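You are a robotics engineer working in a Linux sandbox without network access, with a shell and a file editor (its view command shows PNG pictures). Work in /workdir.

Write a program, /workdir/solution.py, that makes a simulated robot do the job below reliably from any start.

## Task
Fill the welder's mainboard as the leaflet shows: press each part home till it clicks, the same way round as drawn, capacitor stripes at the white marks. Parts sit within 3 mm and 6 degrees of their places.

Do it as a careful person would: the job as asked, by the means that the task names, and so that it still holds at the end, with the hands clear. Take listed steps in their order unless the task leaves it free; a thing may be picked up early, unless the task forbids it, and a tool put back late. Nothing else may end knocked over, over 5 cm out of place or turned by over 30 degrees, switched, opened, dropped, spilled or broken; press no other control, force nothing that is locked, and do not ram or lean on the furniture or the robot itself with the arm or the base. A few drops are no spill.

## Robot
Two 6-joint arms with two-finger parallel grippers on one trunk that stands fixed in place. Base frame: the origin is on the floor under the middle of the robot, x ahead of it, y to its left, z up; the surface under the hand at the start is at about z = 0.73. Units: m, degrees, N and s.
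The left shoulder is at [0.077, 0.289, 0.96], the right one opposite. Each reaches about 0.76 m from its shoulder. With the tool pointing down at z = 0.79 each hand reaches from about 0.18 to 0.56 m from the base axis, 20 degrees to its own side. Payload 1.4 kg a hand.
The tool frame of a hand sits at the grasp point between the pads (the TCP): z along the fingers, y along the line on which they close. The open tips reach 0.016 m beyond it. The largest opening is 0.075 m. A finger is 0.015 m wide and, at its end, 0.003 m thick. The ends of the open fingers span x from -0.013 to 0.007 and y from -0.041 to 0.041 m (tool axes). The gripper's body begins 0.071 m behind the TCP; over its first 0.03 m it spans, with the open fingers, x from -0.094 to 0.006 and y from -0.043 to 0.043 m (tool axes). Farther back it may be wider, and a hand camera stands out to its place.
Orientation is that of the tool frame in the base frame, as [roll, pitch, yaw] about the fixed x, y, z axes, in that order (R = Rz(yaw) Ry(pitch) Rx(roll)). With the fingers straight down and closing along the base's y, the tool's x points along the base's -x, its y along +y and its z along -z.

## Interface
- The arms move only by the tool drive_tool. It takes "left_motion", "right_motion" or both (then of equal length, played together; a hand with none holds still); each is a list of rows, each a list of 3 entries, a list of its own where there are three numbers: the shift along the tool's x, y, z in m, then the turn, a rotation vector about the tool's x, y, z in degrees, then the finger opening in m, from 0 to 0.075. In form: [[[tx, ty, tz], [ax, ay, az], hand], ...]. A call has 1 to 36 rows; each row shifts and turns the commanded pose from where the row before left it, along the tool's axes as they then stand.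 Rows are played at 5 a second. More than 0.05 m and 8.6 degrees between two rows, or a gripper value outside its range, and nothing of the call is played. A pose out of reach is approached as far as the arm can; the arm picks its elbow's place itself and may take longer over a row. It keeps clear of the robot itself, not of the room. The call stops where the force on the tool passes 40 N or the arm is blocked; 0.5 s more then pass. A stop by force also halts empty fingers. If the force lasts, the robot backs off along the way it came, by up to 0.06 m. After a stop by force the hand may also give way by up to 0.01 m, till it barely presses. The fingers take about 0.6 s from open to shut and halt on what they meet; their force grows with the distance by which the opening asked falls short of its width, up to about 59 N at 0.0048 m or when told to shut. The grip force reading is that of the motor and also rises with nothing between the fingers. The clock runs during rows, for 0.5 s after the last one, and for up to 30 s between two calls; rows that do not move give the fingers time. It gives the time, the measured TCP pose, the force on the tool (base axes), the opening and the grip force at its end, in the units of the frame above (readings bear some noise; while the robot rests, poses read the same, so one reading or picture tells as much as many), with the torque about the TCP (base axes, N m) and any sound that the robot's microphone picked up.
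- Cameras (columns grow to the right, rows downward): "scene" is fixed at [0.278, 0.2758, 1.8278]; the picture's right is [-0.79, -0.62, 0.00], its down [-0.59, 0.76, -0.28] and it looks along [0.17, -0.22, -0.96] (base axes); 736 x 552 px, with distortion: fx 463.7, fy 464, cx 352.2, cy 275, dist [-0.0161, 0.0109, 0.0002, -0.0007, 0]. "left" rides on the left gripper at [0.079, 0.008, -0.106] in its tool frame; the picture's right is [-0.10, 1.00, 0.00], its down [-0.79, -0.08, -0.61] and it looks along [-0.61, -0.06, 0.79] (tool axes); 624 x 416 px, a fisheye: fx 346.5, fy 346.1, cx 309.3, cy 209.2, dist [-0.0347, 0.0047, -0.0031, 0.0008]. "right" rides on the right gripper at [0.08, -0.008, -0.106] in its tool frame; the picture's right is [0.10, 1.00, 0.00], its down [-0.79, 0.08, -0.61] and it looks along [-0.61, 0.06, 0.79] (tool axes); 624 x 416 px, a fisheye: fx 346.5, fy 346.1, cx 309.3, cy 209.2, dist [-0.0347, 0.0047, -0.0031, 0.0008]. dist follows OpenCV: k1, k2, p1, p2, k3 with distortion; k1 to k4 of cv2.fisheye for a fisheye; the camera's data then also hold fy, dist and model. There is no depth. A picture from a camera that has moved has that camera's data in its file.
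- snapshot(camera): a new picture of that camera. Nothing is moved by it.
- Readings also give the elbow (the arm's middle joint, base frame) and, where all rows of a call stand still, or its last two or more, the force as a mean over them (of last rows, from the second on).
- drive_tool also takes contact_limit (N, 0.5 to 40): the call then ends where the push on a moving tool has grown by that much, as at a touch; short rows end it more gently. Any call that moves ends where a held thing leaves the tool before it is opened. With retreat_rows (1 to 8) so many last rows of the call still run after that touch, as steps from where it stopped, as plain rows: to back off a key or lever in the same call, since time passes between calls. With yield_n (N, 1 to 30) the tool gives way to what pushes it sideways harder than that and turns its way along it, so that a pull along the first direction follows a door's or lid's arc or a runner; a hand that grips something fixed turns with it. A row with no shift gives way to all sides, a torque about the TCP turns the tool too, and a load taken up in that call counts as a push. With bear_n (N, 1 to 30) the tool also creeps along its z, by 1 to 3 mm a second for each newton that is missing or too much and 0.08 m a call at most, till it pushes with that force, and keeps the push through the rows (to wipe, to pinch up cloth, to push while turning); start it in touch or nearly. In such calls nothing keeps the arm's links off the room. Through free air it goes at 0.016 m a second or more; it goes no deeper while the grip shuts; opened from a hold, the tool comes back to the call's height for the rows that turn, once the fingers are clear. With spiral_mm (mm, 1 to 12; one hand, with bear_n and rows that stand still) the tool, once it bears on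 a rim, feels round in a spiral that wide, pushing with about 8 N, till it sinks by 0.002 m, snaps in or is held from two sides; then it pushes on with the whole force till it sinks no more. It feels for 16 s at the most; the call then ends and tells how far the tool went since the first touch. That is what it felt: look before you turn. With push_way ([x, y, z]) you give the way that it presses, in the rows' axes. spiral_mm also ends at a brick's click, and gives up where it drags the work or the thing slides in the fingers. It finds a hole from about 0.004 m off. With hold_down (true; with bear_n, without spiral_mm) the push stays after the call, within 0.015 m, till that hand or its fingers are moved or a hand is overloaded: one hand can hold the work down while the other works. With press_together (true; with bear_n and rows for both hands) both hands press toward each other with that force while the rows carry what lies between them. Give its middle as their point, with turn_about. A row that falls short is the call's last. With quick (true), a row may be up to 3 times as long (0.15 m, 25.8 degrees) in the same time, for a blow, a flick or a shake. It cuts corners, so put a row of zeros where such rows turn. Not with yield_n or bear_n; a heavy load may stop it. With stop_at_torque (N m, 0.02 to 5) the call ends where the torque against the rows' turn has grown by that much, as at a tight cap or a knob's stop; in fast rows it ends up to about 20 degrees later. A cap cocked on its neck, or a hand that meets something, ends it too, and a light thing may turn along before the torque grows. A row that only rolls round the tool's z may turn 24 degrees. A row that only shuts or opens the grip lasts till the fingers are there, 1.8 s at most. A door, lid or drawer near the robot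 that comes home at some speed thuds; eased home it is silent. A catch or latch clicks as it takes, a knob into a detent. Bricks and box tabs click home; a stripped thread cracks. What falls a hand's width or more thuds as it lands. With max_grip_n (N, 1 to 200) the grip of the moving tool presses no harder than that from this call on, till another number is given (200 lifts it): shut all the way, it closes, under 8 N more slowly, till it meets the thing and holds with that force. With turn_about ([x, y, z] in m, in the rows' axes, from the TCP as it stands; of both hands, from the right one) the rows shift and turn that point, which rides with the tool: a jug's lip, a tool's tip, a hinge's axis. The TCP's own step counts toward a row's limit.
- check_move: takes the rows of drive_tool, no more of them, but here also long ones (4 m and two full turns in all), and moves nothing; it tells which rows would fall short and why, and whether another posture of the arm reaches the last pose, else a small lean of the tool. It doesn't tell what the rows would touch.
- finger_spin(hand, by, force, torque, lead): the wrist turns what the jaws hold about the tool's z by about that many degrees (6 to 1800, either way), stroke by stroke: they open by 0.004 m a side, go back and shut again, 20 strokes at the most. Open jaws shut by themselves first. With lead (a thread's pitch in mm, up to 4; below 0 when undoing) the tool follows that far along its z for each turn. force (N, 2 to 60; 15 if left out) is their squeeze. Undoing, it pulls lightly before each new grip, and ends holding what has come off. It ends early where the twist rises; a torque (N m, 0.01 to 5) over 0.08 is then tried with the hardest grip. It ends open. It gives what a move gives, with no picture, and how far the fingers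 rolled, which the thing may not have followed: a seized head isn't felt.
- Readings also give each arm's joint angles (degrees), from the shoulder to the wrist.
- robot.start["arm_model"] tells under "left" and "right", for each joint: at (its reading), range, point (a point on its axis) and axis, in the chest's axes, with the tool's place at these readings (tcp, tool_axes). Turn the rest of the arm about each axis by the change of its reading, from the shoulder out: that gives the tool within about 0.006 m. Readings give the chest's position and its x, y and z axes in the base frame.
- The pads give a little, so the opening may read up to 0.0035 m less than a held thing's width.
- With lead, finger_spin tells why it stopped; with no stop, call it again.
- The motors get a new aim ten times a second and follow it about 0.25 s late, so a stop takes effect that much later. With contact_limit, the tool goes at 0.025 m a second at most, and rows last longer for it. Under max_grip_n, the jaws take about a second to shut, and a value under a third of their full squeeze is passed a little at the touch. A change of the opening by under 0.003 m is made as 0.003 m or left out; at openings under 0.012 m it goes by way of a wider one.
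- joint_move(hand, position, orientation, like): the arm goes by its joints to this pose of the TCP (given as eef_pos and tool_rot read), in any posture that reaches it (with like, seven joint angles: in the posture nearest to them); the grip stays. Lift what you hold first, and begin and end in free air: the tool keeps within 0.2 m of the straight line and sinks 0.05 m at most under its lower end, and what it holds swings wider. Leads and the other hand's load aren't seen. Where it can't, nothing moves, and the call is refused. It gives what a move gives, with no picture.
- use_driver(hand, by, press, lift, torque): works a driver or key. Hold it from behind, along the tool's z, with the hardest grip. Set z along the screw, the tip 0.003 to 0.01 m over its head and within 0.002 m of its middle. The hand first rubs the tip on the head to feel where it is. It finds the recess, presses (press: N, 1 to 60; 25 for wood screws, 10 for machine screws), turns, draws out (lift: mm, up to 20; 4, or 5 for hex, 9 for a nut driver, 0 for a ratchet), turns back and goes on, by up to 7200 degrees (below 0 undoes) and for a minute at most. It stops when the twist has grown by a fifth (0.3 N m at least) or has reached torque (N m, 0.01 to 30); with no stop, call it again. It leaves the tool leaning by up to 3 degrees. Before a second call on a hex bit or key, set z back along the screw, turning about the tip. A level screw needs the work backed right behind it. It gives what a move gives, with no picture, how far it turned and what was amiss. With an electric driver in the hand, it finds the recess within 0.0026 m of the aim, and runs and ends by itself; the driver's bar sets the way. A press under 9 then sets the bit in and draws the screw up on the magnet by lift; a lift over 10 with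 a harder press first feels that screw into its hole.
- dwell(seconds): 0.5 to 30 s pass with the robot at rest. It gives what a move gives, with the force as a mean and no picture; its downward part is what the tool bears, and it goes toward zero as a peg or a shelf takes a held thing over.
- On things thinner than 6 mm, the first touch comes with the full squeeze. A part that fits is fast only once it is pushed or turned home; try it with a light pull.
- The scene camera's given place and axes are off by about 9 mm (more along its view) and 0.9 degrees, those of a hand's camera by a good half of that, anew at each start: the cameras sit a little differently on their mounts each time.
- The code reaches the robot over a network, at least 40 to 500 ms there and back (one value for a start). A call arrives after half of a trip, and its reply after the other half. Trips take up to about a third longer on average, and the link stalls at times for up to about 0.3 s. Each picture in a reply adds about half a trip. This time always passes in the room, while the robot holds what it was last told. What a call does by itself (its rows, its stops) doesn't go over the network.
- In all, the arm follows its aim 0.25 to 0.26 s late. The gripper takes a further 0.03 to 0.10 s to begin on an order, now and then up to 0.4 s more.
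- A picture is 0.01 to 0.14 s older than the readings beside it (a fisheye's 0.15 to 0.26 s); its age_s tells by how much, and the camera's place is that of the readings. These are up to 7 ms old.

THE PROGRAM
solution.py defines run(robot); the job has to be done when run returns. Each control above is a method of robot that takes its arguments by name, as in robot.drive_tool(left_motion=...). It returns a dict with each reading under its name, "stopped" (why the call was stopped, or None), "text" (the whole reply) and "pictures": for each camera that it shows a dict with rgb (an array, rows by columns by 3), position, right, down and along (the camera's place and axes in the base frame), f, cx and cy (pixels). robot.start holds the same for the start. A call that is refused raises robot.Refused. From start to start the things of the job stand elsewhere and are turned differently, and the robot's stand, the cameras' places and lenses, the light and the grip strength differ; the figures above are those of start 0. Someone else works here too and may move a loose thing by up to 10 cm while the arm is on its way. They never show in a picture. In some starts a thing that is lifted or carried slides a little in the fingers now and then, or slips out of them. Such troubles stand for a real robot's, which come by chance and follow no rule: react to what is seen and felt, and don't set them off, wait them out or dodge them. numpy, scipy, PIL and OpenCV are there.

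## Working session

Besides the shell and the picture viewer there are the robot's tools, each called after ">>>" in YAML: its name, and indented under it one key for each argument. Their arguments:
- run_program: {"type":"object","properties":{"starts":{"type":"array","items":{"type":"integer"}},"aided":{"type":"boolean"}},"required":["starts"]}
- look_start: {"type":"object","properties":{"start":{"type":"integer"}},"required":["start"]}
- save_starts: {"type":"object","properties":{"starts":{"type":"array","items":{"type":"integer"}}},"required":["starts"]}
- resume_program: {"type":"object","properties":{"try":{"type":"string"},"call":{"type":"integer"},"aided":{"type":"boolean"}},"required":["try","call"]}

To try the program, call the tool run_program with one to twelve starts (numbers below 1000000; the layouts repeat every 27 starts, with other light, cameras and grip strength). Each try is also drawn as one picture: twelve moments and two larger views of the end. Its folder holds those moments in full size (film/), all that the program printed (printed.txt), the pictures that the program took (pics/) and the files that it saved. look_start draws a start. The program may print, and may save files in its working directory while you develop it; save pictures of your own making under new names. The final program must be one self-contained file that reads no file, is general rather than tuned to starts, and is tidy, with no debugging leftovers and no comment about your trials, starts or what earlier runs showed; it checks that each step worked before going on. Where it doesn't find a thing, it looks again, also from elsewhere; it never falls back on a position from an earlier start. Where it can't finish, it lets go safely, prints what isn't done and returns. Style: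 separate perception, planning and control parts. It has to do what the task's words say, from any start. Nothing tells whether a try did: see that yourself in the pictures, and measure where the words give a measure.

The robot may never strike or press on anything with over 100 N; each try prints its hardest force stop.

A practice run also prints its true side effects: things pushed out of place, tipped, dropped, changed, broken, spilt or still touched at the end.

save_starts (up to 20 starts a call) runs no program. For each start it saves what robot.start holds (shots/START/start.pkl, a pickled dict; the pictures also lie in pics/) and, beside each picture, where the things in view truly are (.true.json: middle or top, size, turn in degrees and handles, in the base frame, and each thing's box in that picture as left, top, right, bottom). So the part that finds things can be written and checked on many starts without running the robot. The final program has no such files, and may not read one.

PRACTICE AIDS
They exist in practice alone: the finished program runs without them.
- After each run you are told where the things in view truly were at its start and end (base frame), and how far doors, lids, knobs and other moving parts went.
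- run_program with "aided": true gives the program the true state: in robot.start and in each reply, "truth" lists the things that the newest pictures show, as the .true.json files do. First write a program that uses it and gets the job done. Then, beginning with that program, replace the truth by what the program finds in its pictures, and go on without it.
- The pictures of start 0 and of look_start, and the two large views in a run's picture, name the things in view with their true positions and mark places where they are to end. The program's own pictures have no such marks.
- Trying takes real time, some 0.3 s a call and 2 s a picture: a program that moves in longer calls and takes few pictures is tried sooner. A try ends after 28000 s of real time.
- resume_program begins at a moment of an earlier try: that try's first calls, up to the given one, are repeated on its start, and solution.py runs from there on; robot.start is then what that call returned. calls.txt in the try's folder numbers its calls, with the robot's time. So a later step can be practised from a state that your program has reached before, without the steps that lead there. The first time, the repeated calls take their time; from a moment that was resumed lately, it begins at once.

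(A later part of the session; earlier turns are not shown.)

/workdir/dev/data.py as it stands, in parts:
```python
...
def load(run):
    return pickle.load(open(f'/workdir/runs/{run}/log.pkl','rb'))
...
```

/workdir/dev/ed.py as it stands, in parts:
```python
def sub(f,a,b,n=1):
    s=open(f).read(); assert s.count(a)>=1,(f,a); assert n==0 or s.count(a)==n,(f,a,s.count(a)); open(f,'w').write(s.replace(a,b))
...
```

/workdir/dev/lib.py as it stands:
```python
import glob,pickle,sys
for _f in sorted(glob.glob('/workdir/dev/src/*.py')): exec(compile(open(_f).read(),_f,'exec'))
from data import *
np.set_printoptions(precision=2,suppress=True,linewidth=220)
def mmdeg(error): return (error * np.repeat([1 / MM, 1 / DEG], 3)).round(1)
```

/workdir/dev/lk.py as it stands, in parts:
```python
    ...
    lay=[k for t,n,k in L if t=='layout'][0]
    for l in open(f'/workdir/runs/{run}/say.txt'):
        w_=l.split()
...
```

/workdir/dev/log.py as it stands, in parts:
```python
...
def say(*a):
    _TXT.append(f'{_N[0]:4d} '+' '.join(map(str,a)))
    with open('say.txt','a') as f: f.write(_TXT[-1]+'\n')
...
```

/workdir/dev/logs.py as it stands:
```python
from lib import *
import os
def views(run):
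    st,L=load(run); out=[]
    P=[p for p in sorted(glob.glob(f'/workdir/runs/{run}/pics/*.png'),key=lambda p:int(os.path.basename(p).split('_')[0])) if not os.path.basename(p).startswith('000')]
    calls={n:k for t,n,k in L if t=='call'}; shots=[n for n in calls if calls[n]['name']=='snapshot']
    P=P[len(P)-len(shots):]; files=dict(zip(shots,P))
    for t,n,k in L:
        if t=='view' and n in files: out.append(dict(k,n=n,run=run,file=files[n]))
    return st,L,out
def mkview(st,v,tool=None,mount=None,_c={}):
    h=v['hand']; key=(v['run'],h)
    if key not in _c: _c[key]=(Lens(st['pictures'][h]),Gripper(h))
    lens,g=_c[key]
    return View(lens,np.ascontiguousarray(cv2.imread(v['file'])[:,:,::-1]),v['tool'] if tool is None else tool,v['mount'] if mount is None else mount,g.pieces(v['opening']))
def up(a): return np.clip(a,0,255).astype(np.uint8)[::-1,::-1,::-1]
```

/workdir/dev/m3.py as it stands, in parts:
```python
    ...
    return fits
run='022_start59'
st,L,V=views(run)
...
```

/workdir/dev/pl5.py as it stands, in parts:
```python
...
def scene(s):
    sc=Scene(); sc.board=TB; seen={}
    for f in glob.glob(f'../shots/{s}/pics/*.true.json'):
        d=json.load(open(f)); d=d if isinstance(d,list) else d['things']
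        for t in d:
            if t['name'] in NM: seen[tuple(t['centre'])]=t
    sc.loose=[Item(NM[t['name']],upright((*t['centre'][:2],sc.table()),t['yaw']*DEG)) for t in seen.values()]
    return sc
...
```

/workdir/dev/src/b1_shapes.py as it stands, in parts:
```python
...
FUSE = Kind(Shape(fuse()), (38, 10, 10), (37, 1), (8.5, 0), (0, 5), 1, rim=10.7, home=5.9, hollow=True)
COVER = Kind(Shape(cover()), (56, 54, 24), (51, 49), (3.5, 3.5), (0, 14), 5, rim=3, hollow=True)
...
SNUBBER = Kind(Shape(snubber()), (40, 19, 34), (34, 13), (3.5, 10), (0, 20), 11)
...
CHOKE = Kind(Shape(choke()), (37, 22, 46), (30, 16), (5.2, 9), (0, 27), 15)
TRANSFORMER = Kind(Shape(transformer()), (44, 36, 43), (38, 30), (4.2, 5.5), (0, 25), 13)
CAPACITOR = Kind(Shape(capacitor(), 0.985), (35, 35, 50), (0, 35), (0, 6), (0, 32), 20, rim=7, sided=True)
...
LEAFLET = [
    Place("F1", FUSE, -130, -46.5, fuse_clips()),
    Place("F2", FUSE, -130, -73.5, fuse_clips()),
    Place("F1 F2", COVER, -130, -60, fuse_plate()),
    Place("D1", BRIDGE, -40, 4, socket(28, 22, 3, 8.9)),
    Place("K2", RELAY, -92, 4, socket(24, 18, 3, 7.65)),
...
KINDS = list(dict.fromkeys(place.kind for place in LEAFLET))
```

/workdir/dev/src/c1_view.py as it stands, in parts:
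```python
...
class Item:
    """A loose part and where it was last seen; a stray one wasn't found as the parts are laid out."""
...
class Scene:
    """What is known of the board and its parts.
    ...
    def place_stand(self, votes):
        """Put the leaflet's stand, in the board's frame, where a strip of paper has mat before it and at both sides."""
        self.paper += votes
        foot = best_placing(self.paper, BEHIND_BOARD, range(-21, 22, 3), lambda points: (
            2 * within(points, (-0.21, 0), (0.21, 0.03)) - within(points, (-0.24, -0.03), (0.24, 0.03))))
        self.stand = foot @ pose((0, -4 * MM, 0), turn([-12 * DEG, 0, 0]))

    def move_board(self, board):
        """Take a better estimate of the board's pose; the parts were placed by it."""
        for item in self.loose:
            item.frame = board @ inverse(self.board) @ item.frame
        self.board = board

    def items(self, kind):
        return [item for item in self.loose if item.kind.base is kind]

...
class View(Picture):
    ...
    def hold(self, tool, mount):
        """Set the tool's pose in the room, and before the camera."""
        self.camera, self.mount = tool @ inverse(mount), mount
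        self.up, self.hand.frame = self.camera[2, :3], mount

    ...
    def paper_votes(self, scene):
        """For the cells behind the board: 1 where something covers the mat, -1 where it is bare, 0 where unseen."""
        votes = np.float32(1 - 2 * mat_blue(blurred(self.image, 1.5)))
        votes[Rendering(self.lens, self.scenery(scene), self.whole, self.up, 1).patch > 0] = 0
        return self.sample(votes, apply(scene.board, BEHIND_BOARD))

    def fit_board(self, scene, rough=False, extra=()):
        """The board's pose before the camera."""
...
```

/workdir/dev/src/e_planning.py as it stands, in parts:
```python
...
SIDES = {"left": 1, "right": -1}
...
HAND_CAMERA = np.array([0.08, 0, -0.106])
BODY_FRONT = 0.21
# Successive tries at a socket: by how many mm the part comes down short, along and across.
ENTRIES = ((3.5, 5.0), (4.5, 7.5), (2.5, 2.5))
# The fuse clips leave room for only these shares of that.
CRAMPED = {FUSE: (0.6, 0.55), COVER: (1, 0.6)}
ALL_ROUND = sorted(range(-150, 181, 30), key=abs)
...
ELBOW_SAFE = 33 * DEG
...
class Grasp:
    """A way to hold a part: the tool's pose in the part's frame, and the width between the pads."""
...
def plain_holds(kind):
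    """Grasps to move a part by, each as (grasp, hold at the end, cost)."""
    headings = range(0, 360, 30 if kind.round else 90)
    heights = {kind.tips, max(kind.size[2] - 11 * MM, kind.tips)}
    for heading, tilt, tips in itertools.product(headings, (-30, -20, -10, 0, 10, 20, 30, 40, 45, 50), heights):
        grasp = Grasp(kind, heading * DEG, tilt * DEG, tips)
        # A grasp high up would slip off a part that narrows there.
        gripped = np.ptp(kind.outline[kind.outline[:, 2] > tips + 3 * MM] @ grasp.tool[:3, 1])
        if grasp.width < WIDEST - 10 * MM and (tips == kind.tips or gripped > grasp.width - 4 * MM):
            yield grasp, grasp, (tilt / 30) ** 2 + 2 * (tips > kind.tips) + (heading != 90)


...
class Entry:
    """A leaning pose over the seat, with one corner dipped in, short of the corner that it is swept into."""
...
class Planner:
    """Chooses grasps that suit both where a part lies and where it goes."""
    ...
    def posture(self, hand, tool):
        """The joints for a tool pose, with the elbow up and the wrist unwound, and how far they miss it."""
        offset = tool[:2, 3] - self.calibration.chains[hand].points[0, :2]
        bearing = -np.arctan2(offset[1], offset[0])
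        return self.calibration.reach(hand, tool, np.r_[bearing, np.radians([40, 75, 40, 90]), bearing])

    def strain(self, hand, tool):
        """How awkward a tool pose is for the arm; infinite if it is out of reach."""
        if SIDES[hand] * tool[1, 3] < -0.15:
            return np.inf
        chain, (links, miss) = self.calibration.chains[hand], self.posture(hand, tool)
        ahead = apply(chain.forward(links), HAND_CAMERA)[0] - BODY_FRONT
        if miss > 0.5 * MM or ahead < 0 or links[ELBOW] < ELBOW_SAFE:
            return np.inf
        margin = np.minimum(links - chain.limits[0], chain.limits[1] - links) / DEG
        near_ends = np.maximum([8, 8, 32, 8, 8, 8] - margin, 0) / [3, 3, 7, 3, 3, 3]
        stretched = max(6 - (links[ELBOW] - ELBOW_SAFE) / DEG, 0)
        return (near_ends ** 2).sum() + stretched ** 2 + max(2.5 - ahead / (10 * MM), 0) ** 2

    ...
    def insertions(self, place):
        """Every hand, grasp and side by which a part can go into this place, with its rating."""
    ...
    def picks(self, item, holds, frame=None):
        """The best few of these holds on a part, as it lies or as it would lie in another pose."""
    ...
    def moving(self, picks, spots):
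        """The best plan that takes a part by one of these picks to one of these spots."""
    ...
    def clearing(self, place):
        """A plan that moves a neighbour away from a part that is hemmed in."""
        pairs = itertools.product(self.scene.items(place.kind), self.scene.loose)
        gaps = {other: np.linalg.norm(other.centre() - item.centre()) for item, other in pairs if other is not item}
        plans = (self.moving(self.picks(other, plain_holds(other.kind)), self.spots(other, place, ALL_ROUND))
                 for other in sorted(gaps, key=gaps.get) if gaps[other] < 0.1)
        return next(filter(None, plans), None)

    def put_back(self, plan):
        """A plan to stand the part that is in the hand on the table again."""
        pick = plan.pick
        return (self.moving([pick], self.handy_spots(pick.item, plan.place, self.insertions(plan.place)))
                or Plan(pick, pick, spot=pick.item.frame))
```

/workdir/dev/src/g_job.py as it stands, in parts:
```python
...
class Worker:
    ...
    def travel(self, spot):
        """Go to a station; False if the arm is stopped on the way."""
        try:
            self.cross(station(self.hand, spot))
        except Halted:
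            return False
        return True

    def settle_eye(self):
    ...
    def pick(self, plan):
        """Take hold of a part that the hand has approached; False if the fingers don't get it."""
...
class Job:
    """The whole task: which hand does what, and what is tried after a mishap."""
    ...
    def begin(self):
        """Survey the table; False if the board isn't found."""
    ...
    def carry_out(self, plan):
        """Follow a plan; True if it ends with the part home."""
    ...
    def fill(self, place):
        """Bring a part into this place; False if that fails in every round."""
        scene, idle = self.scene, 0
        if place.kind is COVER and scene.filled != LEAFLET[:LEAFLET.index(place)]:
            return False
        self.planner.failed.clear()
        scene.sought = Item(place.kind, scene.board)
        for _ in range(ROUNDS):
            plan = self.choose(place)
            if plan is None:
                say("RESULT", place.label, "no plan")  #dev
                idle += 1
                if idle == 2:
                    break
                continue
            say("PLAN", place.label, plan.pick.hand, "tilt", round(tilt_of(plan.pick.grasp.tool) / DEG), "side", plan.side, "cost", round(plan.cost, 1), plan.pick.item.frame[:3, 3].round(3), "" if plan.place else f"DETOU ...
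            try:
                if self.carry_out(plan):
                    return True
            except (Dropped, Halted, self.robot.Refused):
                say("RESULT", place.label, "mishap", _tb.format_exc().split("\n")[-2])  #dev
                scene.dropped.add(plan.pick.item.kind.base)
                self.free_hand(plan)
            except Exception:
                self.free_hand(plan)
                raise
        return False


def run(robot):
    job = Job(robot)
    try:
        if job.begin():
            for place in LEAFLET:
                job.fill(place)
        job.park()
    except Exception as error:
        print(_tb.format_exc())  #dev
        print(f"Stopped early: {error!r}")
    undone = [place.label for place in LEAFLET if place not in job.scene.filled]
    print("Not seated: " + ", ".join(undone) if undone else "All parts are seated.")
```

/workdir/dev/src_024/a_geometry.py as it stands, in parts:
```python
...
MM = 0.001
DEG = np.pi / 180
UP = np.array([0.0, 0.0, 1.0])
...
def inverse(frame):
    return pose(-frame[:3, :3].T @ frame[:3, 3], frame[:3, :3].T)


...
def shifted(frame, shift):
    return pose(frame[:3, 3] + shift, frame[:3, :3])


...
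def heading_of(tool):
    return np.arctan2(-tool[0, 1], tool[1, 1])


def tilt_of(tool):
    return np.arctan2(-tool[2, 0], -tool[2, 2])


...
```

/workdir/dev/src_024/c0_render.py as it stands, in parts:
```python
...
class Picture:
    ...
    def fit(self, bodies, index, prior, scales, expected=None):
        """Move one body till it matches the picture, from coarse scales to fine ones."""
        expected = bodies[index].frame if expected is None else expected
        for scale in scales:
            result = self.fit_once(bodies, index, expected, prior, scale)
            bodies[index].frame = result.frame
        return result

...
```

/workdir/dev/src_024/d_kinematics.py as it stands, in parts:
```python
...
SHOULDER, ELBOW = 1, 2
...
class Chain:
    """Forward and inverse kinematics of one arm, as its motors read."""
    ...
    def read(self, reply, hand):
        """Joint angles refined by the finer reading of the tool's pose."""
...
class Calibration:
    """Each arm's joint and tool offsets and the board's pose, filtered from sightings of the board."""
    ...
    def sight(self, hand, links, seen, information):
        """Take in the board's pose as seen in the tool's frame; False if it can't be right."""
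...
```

```bash
cd /workdir/dev; cat m6.py; python3 m6.py 025_start115 324 362 right | cut -c1-230; grep -h "PLAN C[56]" ../runs/02[245]_*/say.txt | grep -v DETOUR | awk '{print $3,$4,$6,$8}' | sort | uniq -c
```

```text
from logs import *
run,a,b,h=sys.argv[1],int(sys.argv[2]),int(sys.argv[3]),sys.argv[4]
st,L=load(run)
for t,n,k in L:
    if a<=n<=b:
        if t=='call' and k['name']!='snapshot':
            r=k['reply']; rows=k['args'].get(h+'_motion',[])
            print(n,k['name'],len(rows),r.get(h+'_joint angles'),r.get(h+'_eef_pos'),r.get(h+'_force'),(r['stopped'] or '')[:60], re.findall('out of reach.*|clear.*|slow.*',r['text'])[:1])
            if len(sys.argv)>5 and rows: print(np.array([np.r_[np.array(x[0])*1000,x[1]] for x in rows]))
        if t=='view': print(n,'  view cmd',np.degrees(k['command']).round(1),'links',np.degrees(k['links']).round(1))
324   view cmd [39.9 55.6 50.4 59.8 99.2 40. ] links [39.5 53.9 51.9 58.4 98.4 39. ]
325 drive_tool 10 [36.2, 68.2, 0.0, 34.9, 67.6, 89.2, 38.3] [0.4636, 0.0321, 0.8183] [-11.0, -7.5, -1.5]  []
326   view cmd [35.8 70.1 32.5 69.6 88.2 37.3] links [36.4 68.2 34.8 67.7 89.3 38.4]
327 drive_tool 7 [36.2, 70.6, 0.0, 32.1, 68.0, 88.8, 37.7] [0.4661, 0.0349, 0.8101] [-12.6, -7.5, -0.3]  []
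328   view cmd [36.  73.3 29.  70.4 87.9 36.8] links [36.5 70.7 31.8 68.2 88.9 37.8]
329 drive_tool 4 [36.3, 72.8, 0.0, 30.4, 67.3, 88.8, 37.7] [0.4688, 0.038, 0.7981] [9.7, 6.8, 3.6]  []
330 drive_tool 4 [36.3, 71.8, 0.0, 32.0, 68.2, 88.6, 38.2] [0.4623, 0.0346, 0.8006] [2.1, 1.3, -2.9]  []
331 drive_tool 4 [36.3, 70.6, 0.0, 31.1, 65.8, 88.5, 37.6] [0.4757, 0.0445, 0.8156] [-6.1, -4.1, -2.4]  []
332 drive_tool 4 [36.3, 71.5, 0.0, 31.2, 68.0, 88.2, 38.2] [0.4658, 0.0382, 0.8066] [-3.9, -3.5, 0.7]  []
333 drive_tool 4 [36.3, 71.7, 0.0, 31.8, 67.0, 88.0, 37.4] [0.466, 0.039, 0.8023] [-4.2, -3.1, 1.4]  []
334 drive_tool 7 [36.4, 71.8, 0.0, 32.6, 66.3, 88.0, 37.4] [0.465, 0.0389, 0.7973] [-11.5, -8.9, 1.4]  []
335 drive_tool 4 [36.4, 72.0, 0.0, 32.3, 66.1, 88.1, 37.5] [0.4665, 0.0398, 0.7973] [9.3, 6.8, 7.9]  []
336 drive_tool 7 [35.5, 72.8, 0.0, 26.6, 65.3, 87.7, 36.9] [0.4905, 0.0482, 0.8175] [-29.2, -18.1, 6.0]  []
337 drive_tool 8 [34.5, 68.9, 0.0, 33.0, 64.0, 87.9, 36.2] [0.4889, 0.0338, 0.8228] [5.8, 5.5, -1.9]  []
338   view cmd [33.1 70.7 31.7 64.5 92.4 34.5] links [34.7 69.  32.6 64.2 87.7 36.4]
339   view cmd [33.1 70.7 31.7 64.5 92.4 34.5] links [34.7 68.9 32.6 64.2 87.7 36.4]
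340 drive_tool 7 [34.6, 66.3, 0.0, 23.2, 74.9, 85.1, 36.3] [0.4785, 0.0376, 0.8903] [-24.4, -16.9, -10.4]  []
341 joint_move 0 [34.7, 64.8, 0.0, 26.2, 72.1, 85.2, 36.3] [0.481, 0.0406, 0.8904] [-19.5, -13.9, -8.0]  []
342 dwell 0 [34.7, 65.3, 0.0, 28.3, 72.1, 85.2, 36.3] [0.4748, 0.0361, 0.8759] [-25.4, -18.0, -9.3]  []
343   view cmd [34.8 66.2 22.7 75.1 84.9 36.3] links [34.8 65.5 27.8 72.4 85.2 36.4]
344 drive_tool 8 [36.4, 72.5, 0.0, 28.4, 71.6, 88.2, 37.8] [0.4598, 0.0348, 0.8098] [-25.0, -19.8, -3.3]  []
345   view cmd [37.  74.6 22.8 71.3 89.2 38.7] links [36.2 72.9 27.4 72.  88.1 37.7]
346 drive_tool 7 [36.7, 75.0, 0.0, 26.8, 71.8, 89.2, 38.2] [0.4592, 0.0341, 0.7947] [-4.9, -5.5, 1.3]  []
347   view cmd [37.2 76.1 22.8 70.  90.  39.1] links [36.5 75.2 26.3 72.  89.1 38.1]
348 drive_tool 6 [36.6, 74.5, 0.0, 28.0, 71.8, 88.5, 37.6] [0.4556, 0.0322, 0.7945] [0.5, 1.9, 1.5] stopped in row 5 (right hand): the force on the tool passed  []
349   view cmd [36.6 74.5 28.  71.8 88.5 37.6] links [36.6 75.6 26.5 72.9 88.5 37.6]
350 drive_tool 9 [36.5, 68.4, 0.0, 26.1, 74.6, 88.6, 37.5] [0.4642, 0.0372, 0.8556] [8.7, 6.4, 0.8] stopped in row 9 (right hand): the force on the tool passed  []
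351 joint_move 0 [36.4, 67.3, 0.0, 27.6, 72.9, 88.5, 37.5] [0.4678, 0.0385, 0.8595] [-8.4, -6.3, -2.7]  []
352 dwell 0 [36.4, 67.3, 0.0, 26.9, 73.5, 88.5, 37.5] [0.4678, 0.0388, 0.8621] [-8.4, -5.8, -1.5]  []
353   view cmd [36.3 68.4 25.6 74.8 88.5 37.5] links [36.5 67.4 26.7 73.5 88.5 37.6]
354 drive_tool 7 [35.9, 73.4, 0.0, 28.8, 71.3, 88.9, 37.5] [0.4617, 0.0279, 0.8001] [-22.2, -15.7, -3.4]  []
355   view cmd [35.6 74.8 22.8 71.  89.6 37.5] links [36.2 73.4 28.9 71.3 88.8 37.5]
356 drive_tool 9 [36.0, 74.6, 0.0, 28.9, 72.2, 88.6, 37.5] [0.4547, 0.0248, 0.7896] [-20.2, -16.5, 0.5] stopped in row 5 (right hand): the force on the tool passed  []
357   view cmd [36.  74.6 28.9 72.1 88.6 37.5] links [36.1 75.6 27.6 73.1 88.6 37.5]
358 drive_tool 9 [36.0, 69.9, 0.0, 29.0, 72.2, 88.6, 37.5] [0.4637, 0.0318, 0.8298] [-26.7, -19.0, -12.8]  []
359 drive_tool 6 [36.0, 69.4, 0.0, 27.0, 73.3, 88.7, 37.5] [0.4673, 0.0336, 0.8431] [-10.2, -7.8, -4.5] stopped in row 5 (right hand): the force on the tool passed  ['out of reach, approached as far as the arm can: row 4 (row 4: j
360 drive_tool 5 [36.0, 67.1, 0.0, 25.1, 73.8, 88.7, 37.5] [0.4741, 0.0387, 0.8718] [5.9, 4.6, -0.5]  []
361 joint_move 0 [36.1, 66.3, 0.0, 27.0, 72.7, 88.7, 37.5] [0.474, 0.0388, 0.8714] [-15.5, -10.1, -5.6]  []
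362 dwell 0 [36.1, 66.3, 0.0, 27.0, 72.7, 88.7, 37.5] [0.4739, 0.0391, 0.8713] [-14.6, -10.6, -4.4]  []
      1 C5 left 10 -1
      3 C5 left 15 -1
     11 C5 left 20 -1
      1 C5 left 25 -1
      9 C5 right 30 1
     16 C5 right 35 1
      2 C5 right 40 1
      1 C6 left 15 -1
      8 C6 left 20 -1
      1 C6 left 25 -1
      2 C6 right 15 1
      8 C6 right 20 1
     17 C6 right 25 1
      2 C6 right 30 -1
      1 C6 right 35 -1
      1 C6 right 40 -1
      1 C6 right 45 -1
```

```bash
cd /workdir/dev; cat > el.py <<'E'
from logs import *
import collections
R=[]
for run in sorted(map(os.path.basename,glob.glob('/workdir/runs/02[245]_*'))):
    if run=='022_start59': continue
    st,L=load(run); calls={n:k for t,n,k in L if t=='call'}
    lines=[l.split() for l in open(f'/workdir/runs/{run}/say.txt')]
    P=[i for i,w in enumerate(lines) if len(w)>1 and w[1]=='PLAN']+[len(lines)]
    for a,b in zip(P,P[1:]):
        w=lines[a]; hand='left' if 'left' in w else 'right'; seg=lines[a:b]
        hv=[int(x[0]) for x in seg if x[1]=='hover']
        if not hv: continue
        end=[int(x[0]) for x in seg if x[1] in('sweep','end','touch','aim')]; 
        if not end: continue
        el=[calls[n]['reply'][hand+'_joint angles'][3] for n in range(hv[0],end[min(2,len(end)-1)]+1) if calls[n]['name']=='drive_tool']
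        res=[x[-1] for x in seg if x[1]=='RESULT']
        R.append((run,w[2],hand,int(w[w.index('tilt')+1]),min(el),res[0] if res else '?',sum(x[1]=='out' and int(x[0])<=end[0]+6 and int(x[0])>hv[0] for x in seg)))
for r in sorted(R,key=lambda r:r[4])[:45]: print(*r)
by=collections.defaultdict(list)
for r in R: by[r[1],r[2]].append(r[4])
print({k:(round(min(v)),round(np.median(v))) for k,v in by.items()})
E
python3 el.py
```

```text
024_start89 C4 left 40 20.5 0 2
024_start82 C4 left 40 23.1 0 0
025_start93 C4 left 45 23.5 0 0
022_start34 C6 right 15 25.6 back 2
024_start90 X1 right 5 26.5 0 1
025_start115 C6 right 15 26.6 back 1
022_start66 C4 left 45 28.3 0 1
022_start36 X1 right 5 31.1 0 0
024_start82 C5 right 30 33.1 0 0
025_start109 C5 right 30 33.9 0 0
022_start36 C5 right 30 34.4 0 0
024_start95 C5 right 35 35.0 0 0
022_start34 G2 right 10 35.2 0 0
024_start90 C5 right 30 36.1 0 0
025_start109 C4 left 40 36.5 0 0
022_start73 C5 right 30 37.4 0 1
024_start95 C4 left 40 37.7 0 0
022_start37 T1 right 35 38.2 0 0
024_start59 C6 right 25 38.2 0 0
024_start81 C5 right 35 38.3 0 0
022_start73 C4 left 40 38.4 0 0
024_start97 C5 right 35 38.9 0 0
022_start72 D1 left 20 39.1 0 0
025_start100 C4 left 40 39.2 0 0
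024_start98 C4 left 40 39.6 0 0
025_start91 T1 right 35 39.8 0 1
025_start99 D1 left 20 39.8 0 0
024_start59 C2 left 30 39.9 0 0
025_start91 C5 right 35 39.9 0 0
025_start99 C4 left 40 40.4 0 0
022_start68 C4 left 40 40.5 0 0
022_start66 C2 left 35 40.6 0 0
025_start108 C5 right 35 40.6 0 0
022_start36 C6 right 20 40.7 0 1
025_start93 C2 left 35 40.7 0 0
025_start81 C5 right 35 40.8 0 0
025_start115 C2 left 30 41.0 0 0
022_start72 C4 left 40 41.2 0 0
024_start81 C4 left 40 41.2 0 0
024_start82 T1 right 35 41.2 0 0
025_start92 T1 right 35 41.2 0 0
025_start96 T1 right 40 41.2 0 0
022_start84 C4 left 40 41.4 0 0
024_start90 C4 left 40 41.5 0 0
025_start81 C4 left 40 41.5 0 0
{('F1', 'left'): (56, 86), ('F2', 'left'): (67, 81), ('D1', 'left'): (39, 53), ('K2', 'left'): (47, 54), ('K1', 'left'): (48, 63), ('X1', 'right'): (26, 60), ('X2', 'right'): (48, 74), ('C5', 'left'): (53, 73), ('C6', 'right'): (26, 49), ('Q1', 'right'): (80, 82), ('Q2', 'right'): (83, 87), ('G1', 'right'): (43, 52), ('G2', 'right'): (35, 52), ('L1', 'right'): (44, 49), ('T1', 'right'): (38, 49), ('C4', 'left'): (20, 42), ('C3', 'left'): (43, 49), ('C2', 'left'): (40, 47), ('C1', 'left'): (42, 55), ('C5', 'right'): (33, 42), ('C6', 'left'): (42, 55), ('Q1', 'left'): (76, 77)}
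```

```bash
cd /workdir/dev; cp -r src src_025; python3 - <<'E'
from ed import *
sub('src/e_planning.py','CRAMPED = {FUSE: (0.6, 0.55)','CRAMPED = {FUSE: (0.4, 0.55)')
sub('src/e_planning.py','''    heights = {kind.tips, max(kind.size[2] - 11 * MM, kind.tips)}
    for heading, tilt, tips in itertools.product(headings, (-30, -20, -10, 0, 10, 20, 30, 40, 45, 50), heights):
''','''    highest = max(kind.size[2] - 11 * MM, kind.tips)
    heights = {kind.tips, min(kind.tips + 6 * MM, highest), highest}
    for heading, tilt, tips in itertools.product(headings, (*range(-30, 30, 10), *range(30, 55, 5)), heights):
''')
sub('src/e_planning.py','(tilt / 30) ** 2 + 2 * (tips > kind.tips) + (heading != 90)','(tilt / 30) ** 2 + (tips - kind.tips) / (7 * MM) + (heading != 90)')
sub('src/e_planning.py','stretched = max(6 - (links[ELBOW] - ELBOW_SAFE) / DEG, 0)','stretched = max(6 - 0.6 * (links[ELBOW] - ELBOW_SAFE) / DEG, 0)')
s=open('src/e_planning.py').read()
a=s.index('        pairs = itertools.product(self.scene.items(place.kind), self.scene.loose)'); b=s.index('    def put_back')
s=s[:a]+'''        for item in self.scene.items(place.kind):
            def gap(frame):
                return np.linalg.norm(frame[:2, 3] - item.frame[:2, 3])

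            for other in sorted(self.scene.loose, key=lambda other: gap(other.frame)):
                if other is not item and gap(other.frame) < HAND_ROOM:
                    spots = (spot for spot in self.spots(other, place, ALL_ROUND) if gap(spot) > 1.1 * HAND_ROOM)
                    plan = self.moving(self.picks(other, plain_holds(other.kind)), spots)
                    if plan:
                        return plan
        return None

'''+s[b:]
s=s.replace('''BODY_FRONT = 0.21
''','''BODY_FRONT = 0.21
# How far from a part its neighbours may be in the way of the hand or its camera.
HAND_ROOM = 0.16
''')
open('src/e_planning.py','w').write(s)
sub('src/g_job.py','''        if place.kind is COVER and scene.filled != LEAFLET[:LEAFLET.index(place)]:
            return False
''','''        fuse_open = any(other.kind is FUSE and other not in scene.filled for other in LEAFLET)
        if place in scene.filled or (place.kind is COVER and fuse_open):
            return
''')
sub('src/g_job.py','"""Bring a part into this place; False if that fails in every round."""','"""Bring a part into this place if it is empty; the cover waits for the fuses under it."""')
sub('src/g_job.py','''                if self.carry_out(plan):
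                    return True
''','''                if self.carry_out(plan):
                    return
''')
sub('src/g_job.py','''                raise
        return False
''','''                raise
''')
sub('src/g_job.py','''                if idle == 2:
                    break
''','''                if idle == 2:
                    return
''')
sub('src/g_job.py','''def run(robot):
    job = Job(robot)
    try:
        if job.begin():
            for place in LEAFLET:
''','''def agenda():
    """The leaflet's order; a place that stays empty comes up again after the next one, and at the end."""
    for index, place in enumerate(LEAFLET):
        yield place
        yield from LEAFLET[index - 1:index]
    yield from LEAFLET


def run(robot):
    job = Job(robot)
    try:
        if job.begin():
            for place in agenda():
''')
E
cat > pl10.py <<'E'
from logs import *
import time
if os.environ.get('OLD'): exec(open('/workdir/dev/src_025/e_planning.py').read())
def setup(run):
    st,L,V=views(run)
    lay=[(n,k) for t,n,k in L if t=='layout'][0]; sc=Scene(); sc.board=lay[1]['board']
    cal=Calibration({h:Chain(st,h) for h in SIDES})
    for i,v in enumerate(V):
        if v['n']>lay[0]: break
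        w=mkview(st,v); fit=w.fit_board(sc,rough=True)
        if fit.likeness<.55: continue
        cal.sight(v['hand'],v['links'],inverse(w.mount)@fit.frame,fit.information)
        w.hold(sc.board@inverse(fit.frame)@w.mount,w.mount); sc.place_stand(w.paper_votes(sc))
    sc.loose=[Item(KINDS[k],f) for k,f in lay[1]['loose']]; sc.move_board(cal.board)
    return Planner(cal,sc),sc
if __name__=='__main__':
  for run in sys.argv[1:]:
    pl,sc=setup(run); out=[]; t=time.time()
    for place in LEAFLET:
        for _ in range(6):
            p=pl.plan(place); c=''
            if p is None: p=pl.clearing(place); c='CLEAR'
            if p is None: out.append(place.label+':NONE'); break
            if p.place is None:
                out.append(f'{place.label}:det{c}{p.cost:.0f}'); p.pick.item.frame=p.spot; continue
            if p.cost>5 or place.label in('C4','C5','C6'): out.append(f'{place.label}:{p.pick.hand[0]}{tilt_of(p.pick.grasp.tool)/DEG:.0f}/{p.cost:.0f}')
            sc.loose.remove(p.pick.item); sc.filled.append(place); break
    print(run,*out,round(time.time()-t),flush=True)
E
export OMP_NUM_THREADS=1 OPENBLAS_NUM_THREADS=1; R="025_start81 025_start108 025_start115 025_start93 025_start109 025_start99 024_start89 024_start90 024_start82 025_start110"; time (OLD=1 python3 pl10.py $R > /tmp/o.txt & python3 pl10.py $R > /tmp/n.txt; wait); paste -d'\n' /tmp/o.txt /tmp/n.txt
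```

```text
025_start81 F2:det1 C5:r35/1 C6:r25/1 L1:NONE C4:l40/3 11
025_start81 F2:det1 C5:r35/1 C6:r25/1 L1:det26 C4:l40/3 11
025_start108 F2:det1 C5:r35/1 C6:r25/1 L1:r35/7 C4:l40/3 10
025_start108 F2:det1 C5:r35/1 C6:r25/1 L1:r35/8 C4:l40/3 10
025_start115 C5:l20/0 C6:r15/3 G2:det1 C4:l40/2 12
025_start115 C5:l20/0 C6:r15/3 G2:det1 C4:l40/2 12
025_start93 F1:det1 F2:det1 F1 F2:det3 D1:det3 C5:l-5/3 C6:r25/0 Q2:det7 T1:r35/27 C4:l20/0 21
025_start93 F1:det1 F2:det1 F1 F2:det3 D1:det3 C5:l-5/3 C6:r25/0 Q2:det7 T1:r35/27 C4:l20/0 21
025_start109 C5:r35/1 C6:det0 C6:l20/0 Q2:r25/6 T1:r35/5 C4:l40/5 10
025_start109 C5:r35/1 C6:det0 C6:l20/0 Q2:r25/6 T1:r35/5 C4:l40/6 10
025_start99 C5:r35/1 C6:r20/2 Q2:det2 G2:r25/6 C4:l40/4 10
025_start99 C5:r35/1 C6:r20/2 Q2:det2 G2:r25/6 C4:l40/4 11
024_start89 C5:l25/0 C6:r20/0 C4:l40/6 9
024_start89 C5:l25/0 C6:r20/0 C4:l40/10 9
024_start90 K1:l45/12 C5:l15/2 C6:r25/0 G2:det4 T1:det6 C4:l40/4 10
024_start90 K1:l45/12 C5:l15/2 C6:r25/0 G2:det4 T1:det6 C4:l40/4 11
024_start82 C5:r35/1 C6:det0 C6:l25/0 Q2:r25/9 C4:l40/16 14
024_start82 C5:r35/1 C6:det0 C6:l25/0 Q2:r25/9 C4:l40/20 17
025_start110 F2:l0/6 K2:l25/8 K1:l40/9 C5:r35/1 C6:r25/0 T1:det5 C4:l40/2 11
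025_start110 F2:l0/6 K2:l25/8 K1:l40/9 C5:r35/1 C6:r25/0 T1:det6 C4:l40/2 12
real	3m14.676s
user	6m18.624s
sys	0m2.221s
```

```bash
cd /workdir/dev; cat > pl11.py <<'E'
from pl10 import *
pl,sc=setup('025_start115'); place=LEAFLET[9]; goal=sc.board@place.seat; sc.filled=LEAFLET[:9]
for tilt in (10,15,20,25,30):
    g=Grasp(SNUBBER,90*DEG,tilt*DEG)
    print(tilt,[(pl.posture('right',f@g.tool)[0]/DEG).round() for f in (goal,goal@Entry(SNUBBER,1).frame,shifted(goal@Entry(SNUBBER,1).frame,UP*.02))],(goal@Entry(SNUBBER,1).frame@g.tool)[:3,3]*1000)
print([(h,round(tilt_of(g.tool)/DEG),s,round(d.cost,1)) for h,g,s,d in pl.insertions(place)])
pl,sc=setup('025_start81'); sc.filled=LEAFLET[:14]; sc.loose=[i for i in sc.loose if i.kind in (CHOKE,TRANSFORMER,CAPACITOR)]
it=sc.items(CHOKE)[0]; print(it.frame[:3,3])
for k in range(2):
    for p in pl.picks(it,plain_holds(CHOKE)): print(k,p.hand,round(tilt_of(p.grasp.tool)/DEG),round(heading_of(p.grasp.tool)/DEG),p.grasp.tips,round(p.cost,1),p.gap)
    sc.loose=[i for i in sc.loose if i.kind is not TRANSFORMER]
E
python3 pl11.py
```

```text
10 [array([39., 63., 51., 54., 96., 39.]), array([36., 76., 25., 73., 87., 37.]), array([36., 74., 25., 75., 87., 37.])] [448.87  20.09 792.44]
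15 [array([40., 57., 62., 45., 99., 39.]), array([37., 65., 45., 60., 90., 38.]), array([37., 65., 42., 63., 90., 38.])] [448.14  20.07 792.83]
20 [array([ 41.,  53.,  70.,  37., 103.,  40.]), array([38., 59., 57., 50., 93., 39.]), array([38., 58., 55., 53., 93., 39.])] [447.35  20.06 793.09]
25 [array([ 42.,  49.,  78.,  29., 106.,  40.]), array([39., 54., 66., 42., 97., 40.]), array([39., 53., 64., 45., 97., 40.])] [446.52  20.05 793.23]
30 [array([ 43.,  47.,  84.,  22., 110.,  40.]), array([ 40.,  50.,  74.,  34., 100.,  40.]), array([ 40.,  49.,  72.,  37., 100.,  40.])] [445.68  20.06 793.24]
[('left', 10, -1, np.float64(2.7)), ('left', 15, -1, np.float64(0.1)), ('left', 20, -1, np.float64(0.0)), ('left', 25, -1, np.float64(0.1)), ('left', 30, -1, np.float64(0.5)), ('left', 35, -1, np.float64(1.1)), ('left', 40, -1, np.float64(2.0)), ('left', 45, -1, np.float64(3.2)), ('right', 15, 1, np.float64(1.7)), ('right', 20, 1, np.float64(0.0)), ('right', 25, -1, np.float64(0.1)), ('right', 30, -1, np.float64(0.5)), ('right', 35, -1, np.float64(1.1)), ('right', 40, -1, np.float64(2.0)), ('right', 45, -1, np.float64(3.2))]
[ 0.66 -0.18  0.73]
0 right 40 90 0.020999999999999998 25.8 0.002
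1 right 40 90 0.020999999999999998 4.0 0.00464015065115243
1 right 40 90 0.015 4.0 0.004262351831572224
1 right 45 90 0.015 5.3 0.003890926276542472
1 right 45 90 0.020999999999999998 6.4 0.0038181264592798236
1 right 50 90 0.015 10.0 0.0027860571669176093
1 right 50 90 0.020999999999999998 10.2 0.002924109856881306
```

```bash
cd /workdir/dev; ls; wc -l src/*.py; cat mk.sh final.sh
```

```text
att.py
ba.pkl
ba.py
base_explore.py
bl.py
bl2.py
blk.py
boardP.pkl
boardviews.py
cam.py
ck.py
ck2.py
ck3.py
ck4.py
cm.py
cv.py
data.py
dv.py
dv_f.py
dv_m.py
dv_top.py
ed.py
el.py
errfit.py
exp1.py
exp2.py
exp3.py
exp4.py
exp5.py
exp6.py
exp7.py
fake.py
ff2.py
ff3.py
ff3.txt
fh.py
final.sh
fingerFR.pkl
fingerP.pkl
fingerP2.pkl
fitboard.py
fitboard.txt
fitfinger.py
fitparts.py
fr.py
fz.py
fz2.py
fz3.py
fz4.py
fz5.py
fz6.py
fz7.py
handm.py
he006.pkl
ids.py
jt.py
keys.py
kin.py
lay0.pkl
lay1.pkl
lay2.pkl
lay3.pkl
lay4.pkl
lay5.pkl
leaf.py
lf.py
lib.py
lk.py
lk2.py
log.py
logs.py
m1.py
m10.py
m11.py
m2.py
m3.py
m4.py
m5.py
m6.py
m7.py
m8.py
m9.py
mk.sh
models.py
ob.py
ob2.py
ortho.png
ortho.py
ov.py
ov2.py
pairs.pkl
partP.pkl
partV.pkl
partm.py
partviews.py
partzoom.py
pfit.py
pl1.py
pl10.py
pl11.py
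pl2.py
pl3.py
pl4.py
pl5.py
pl6.py
pl7.py
pl8.py
pl9.py
pm.py
pp
pv.pkl
pv.py
rs.py
rs2.py
sfm.py
sl.py
sol_015.py
sol_017.py
sp.py
src
src_013
src_015
src_017
src_018
src_020
src_024
src_025
stat_.py
sv.pkl
sv1.py
sv10.py
sv2.py
sv3.py
sv4.py
sv5.py
sv6.py
sv9.py
sw.py
t1.py
t10.py
t2.py
t3.py
t4.py
t5.py
t6.py
t7.py
t8.py
t9.py
tp.py
tr.py
tr2.py
tt.py
tt2.py
   125 src/a_geometry.py
    93 src/b0_solids.py
   251 src/b1_shapes.py
   266 src/c0_render.py
   432 src/c1_view.py
   131 src/d_kinematics.py
   336 src/e_planning.py
   254 src/f_control.py
   509 src/g_job.py
  2397 total
#!/bin/bash
# usage: mk.sh [extra files]  -> dev build of solution.py
cd /workdir/dev; cat src/*.py "$@" log.py > ../solution.py; python3 -m py_compile ../solution.py
#!/bin/bash
cd /workdir/dev; cat src/*.py | grep -v '#dev$' > ../solution.py; python3 -m py_compile ../solution.py
```

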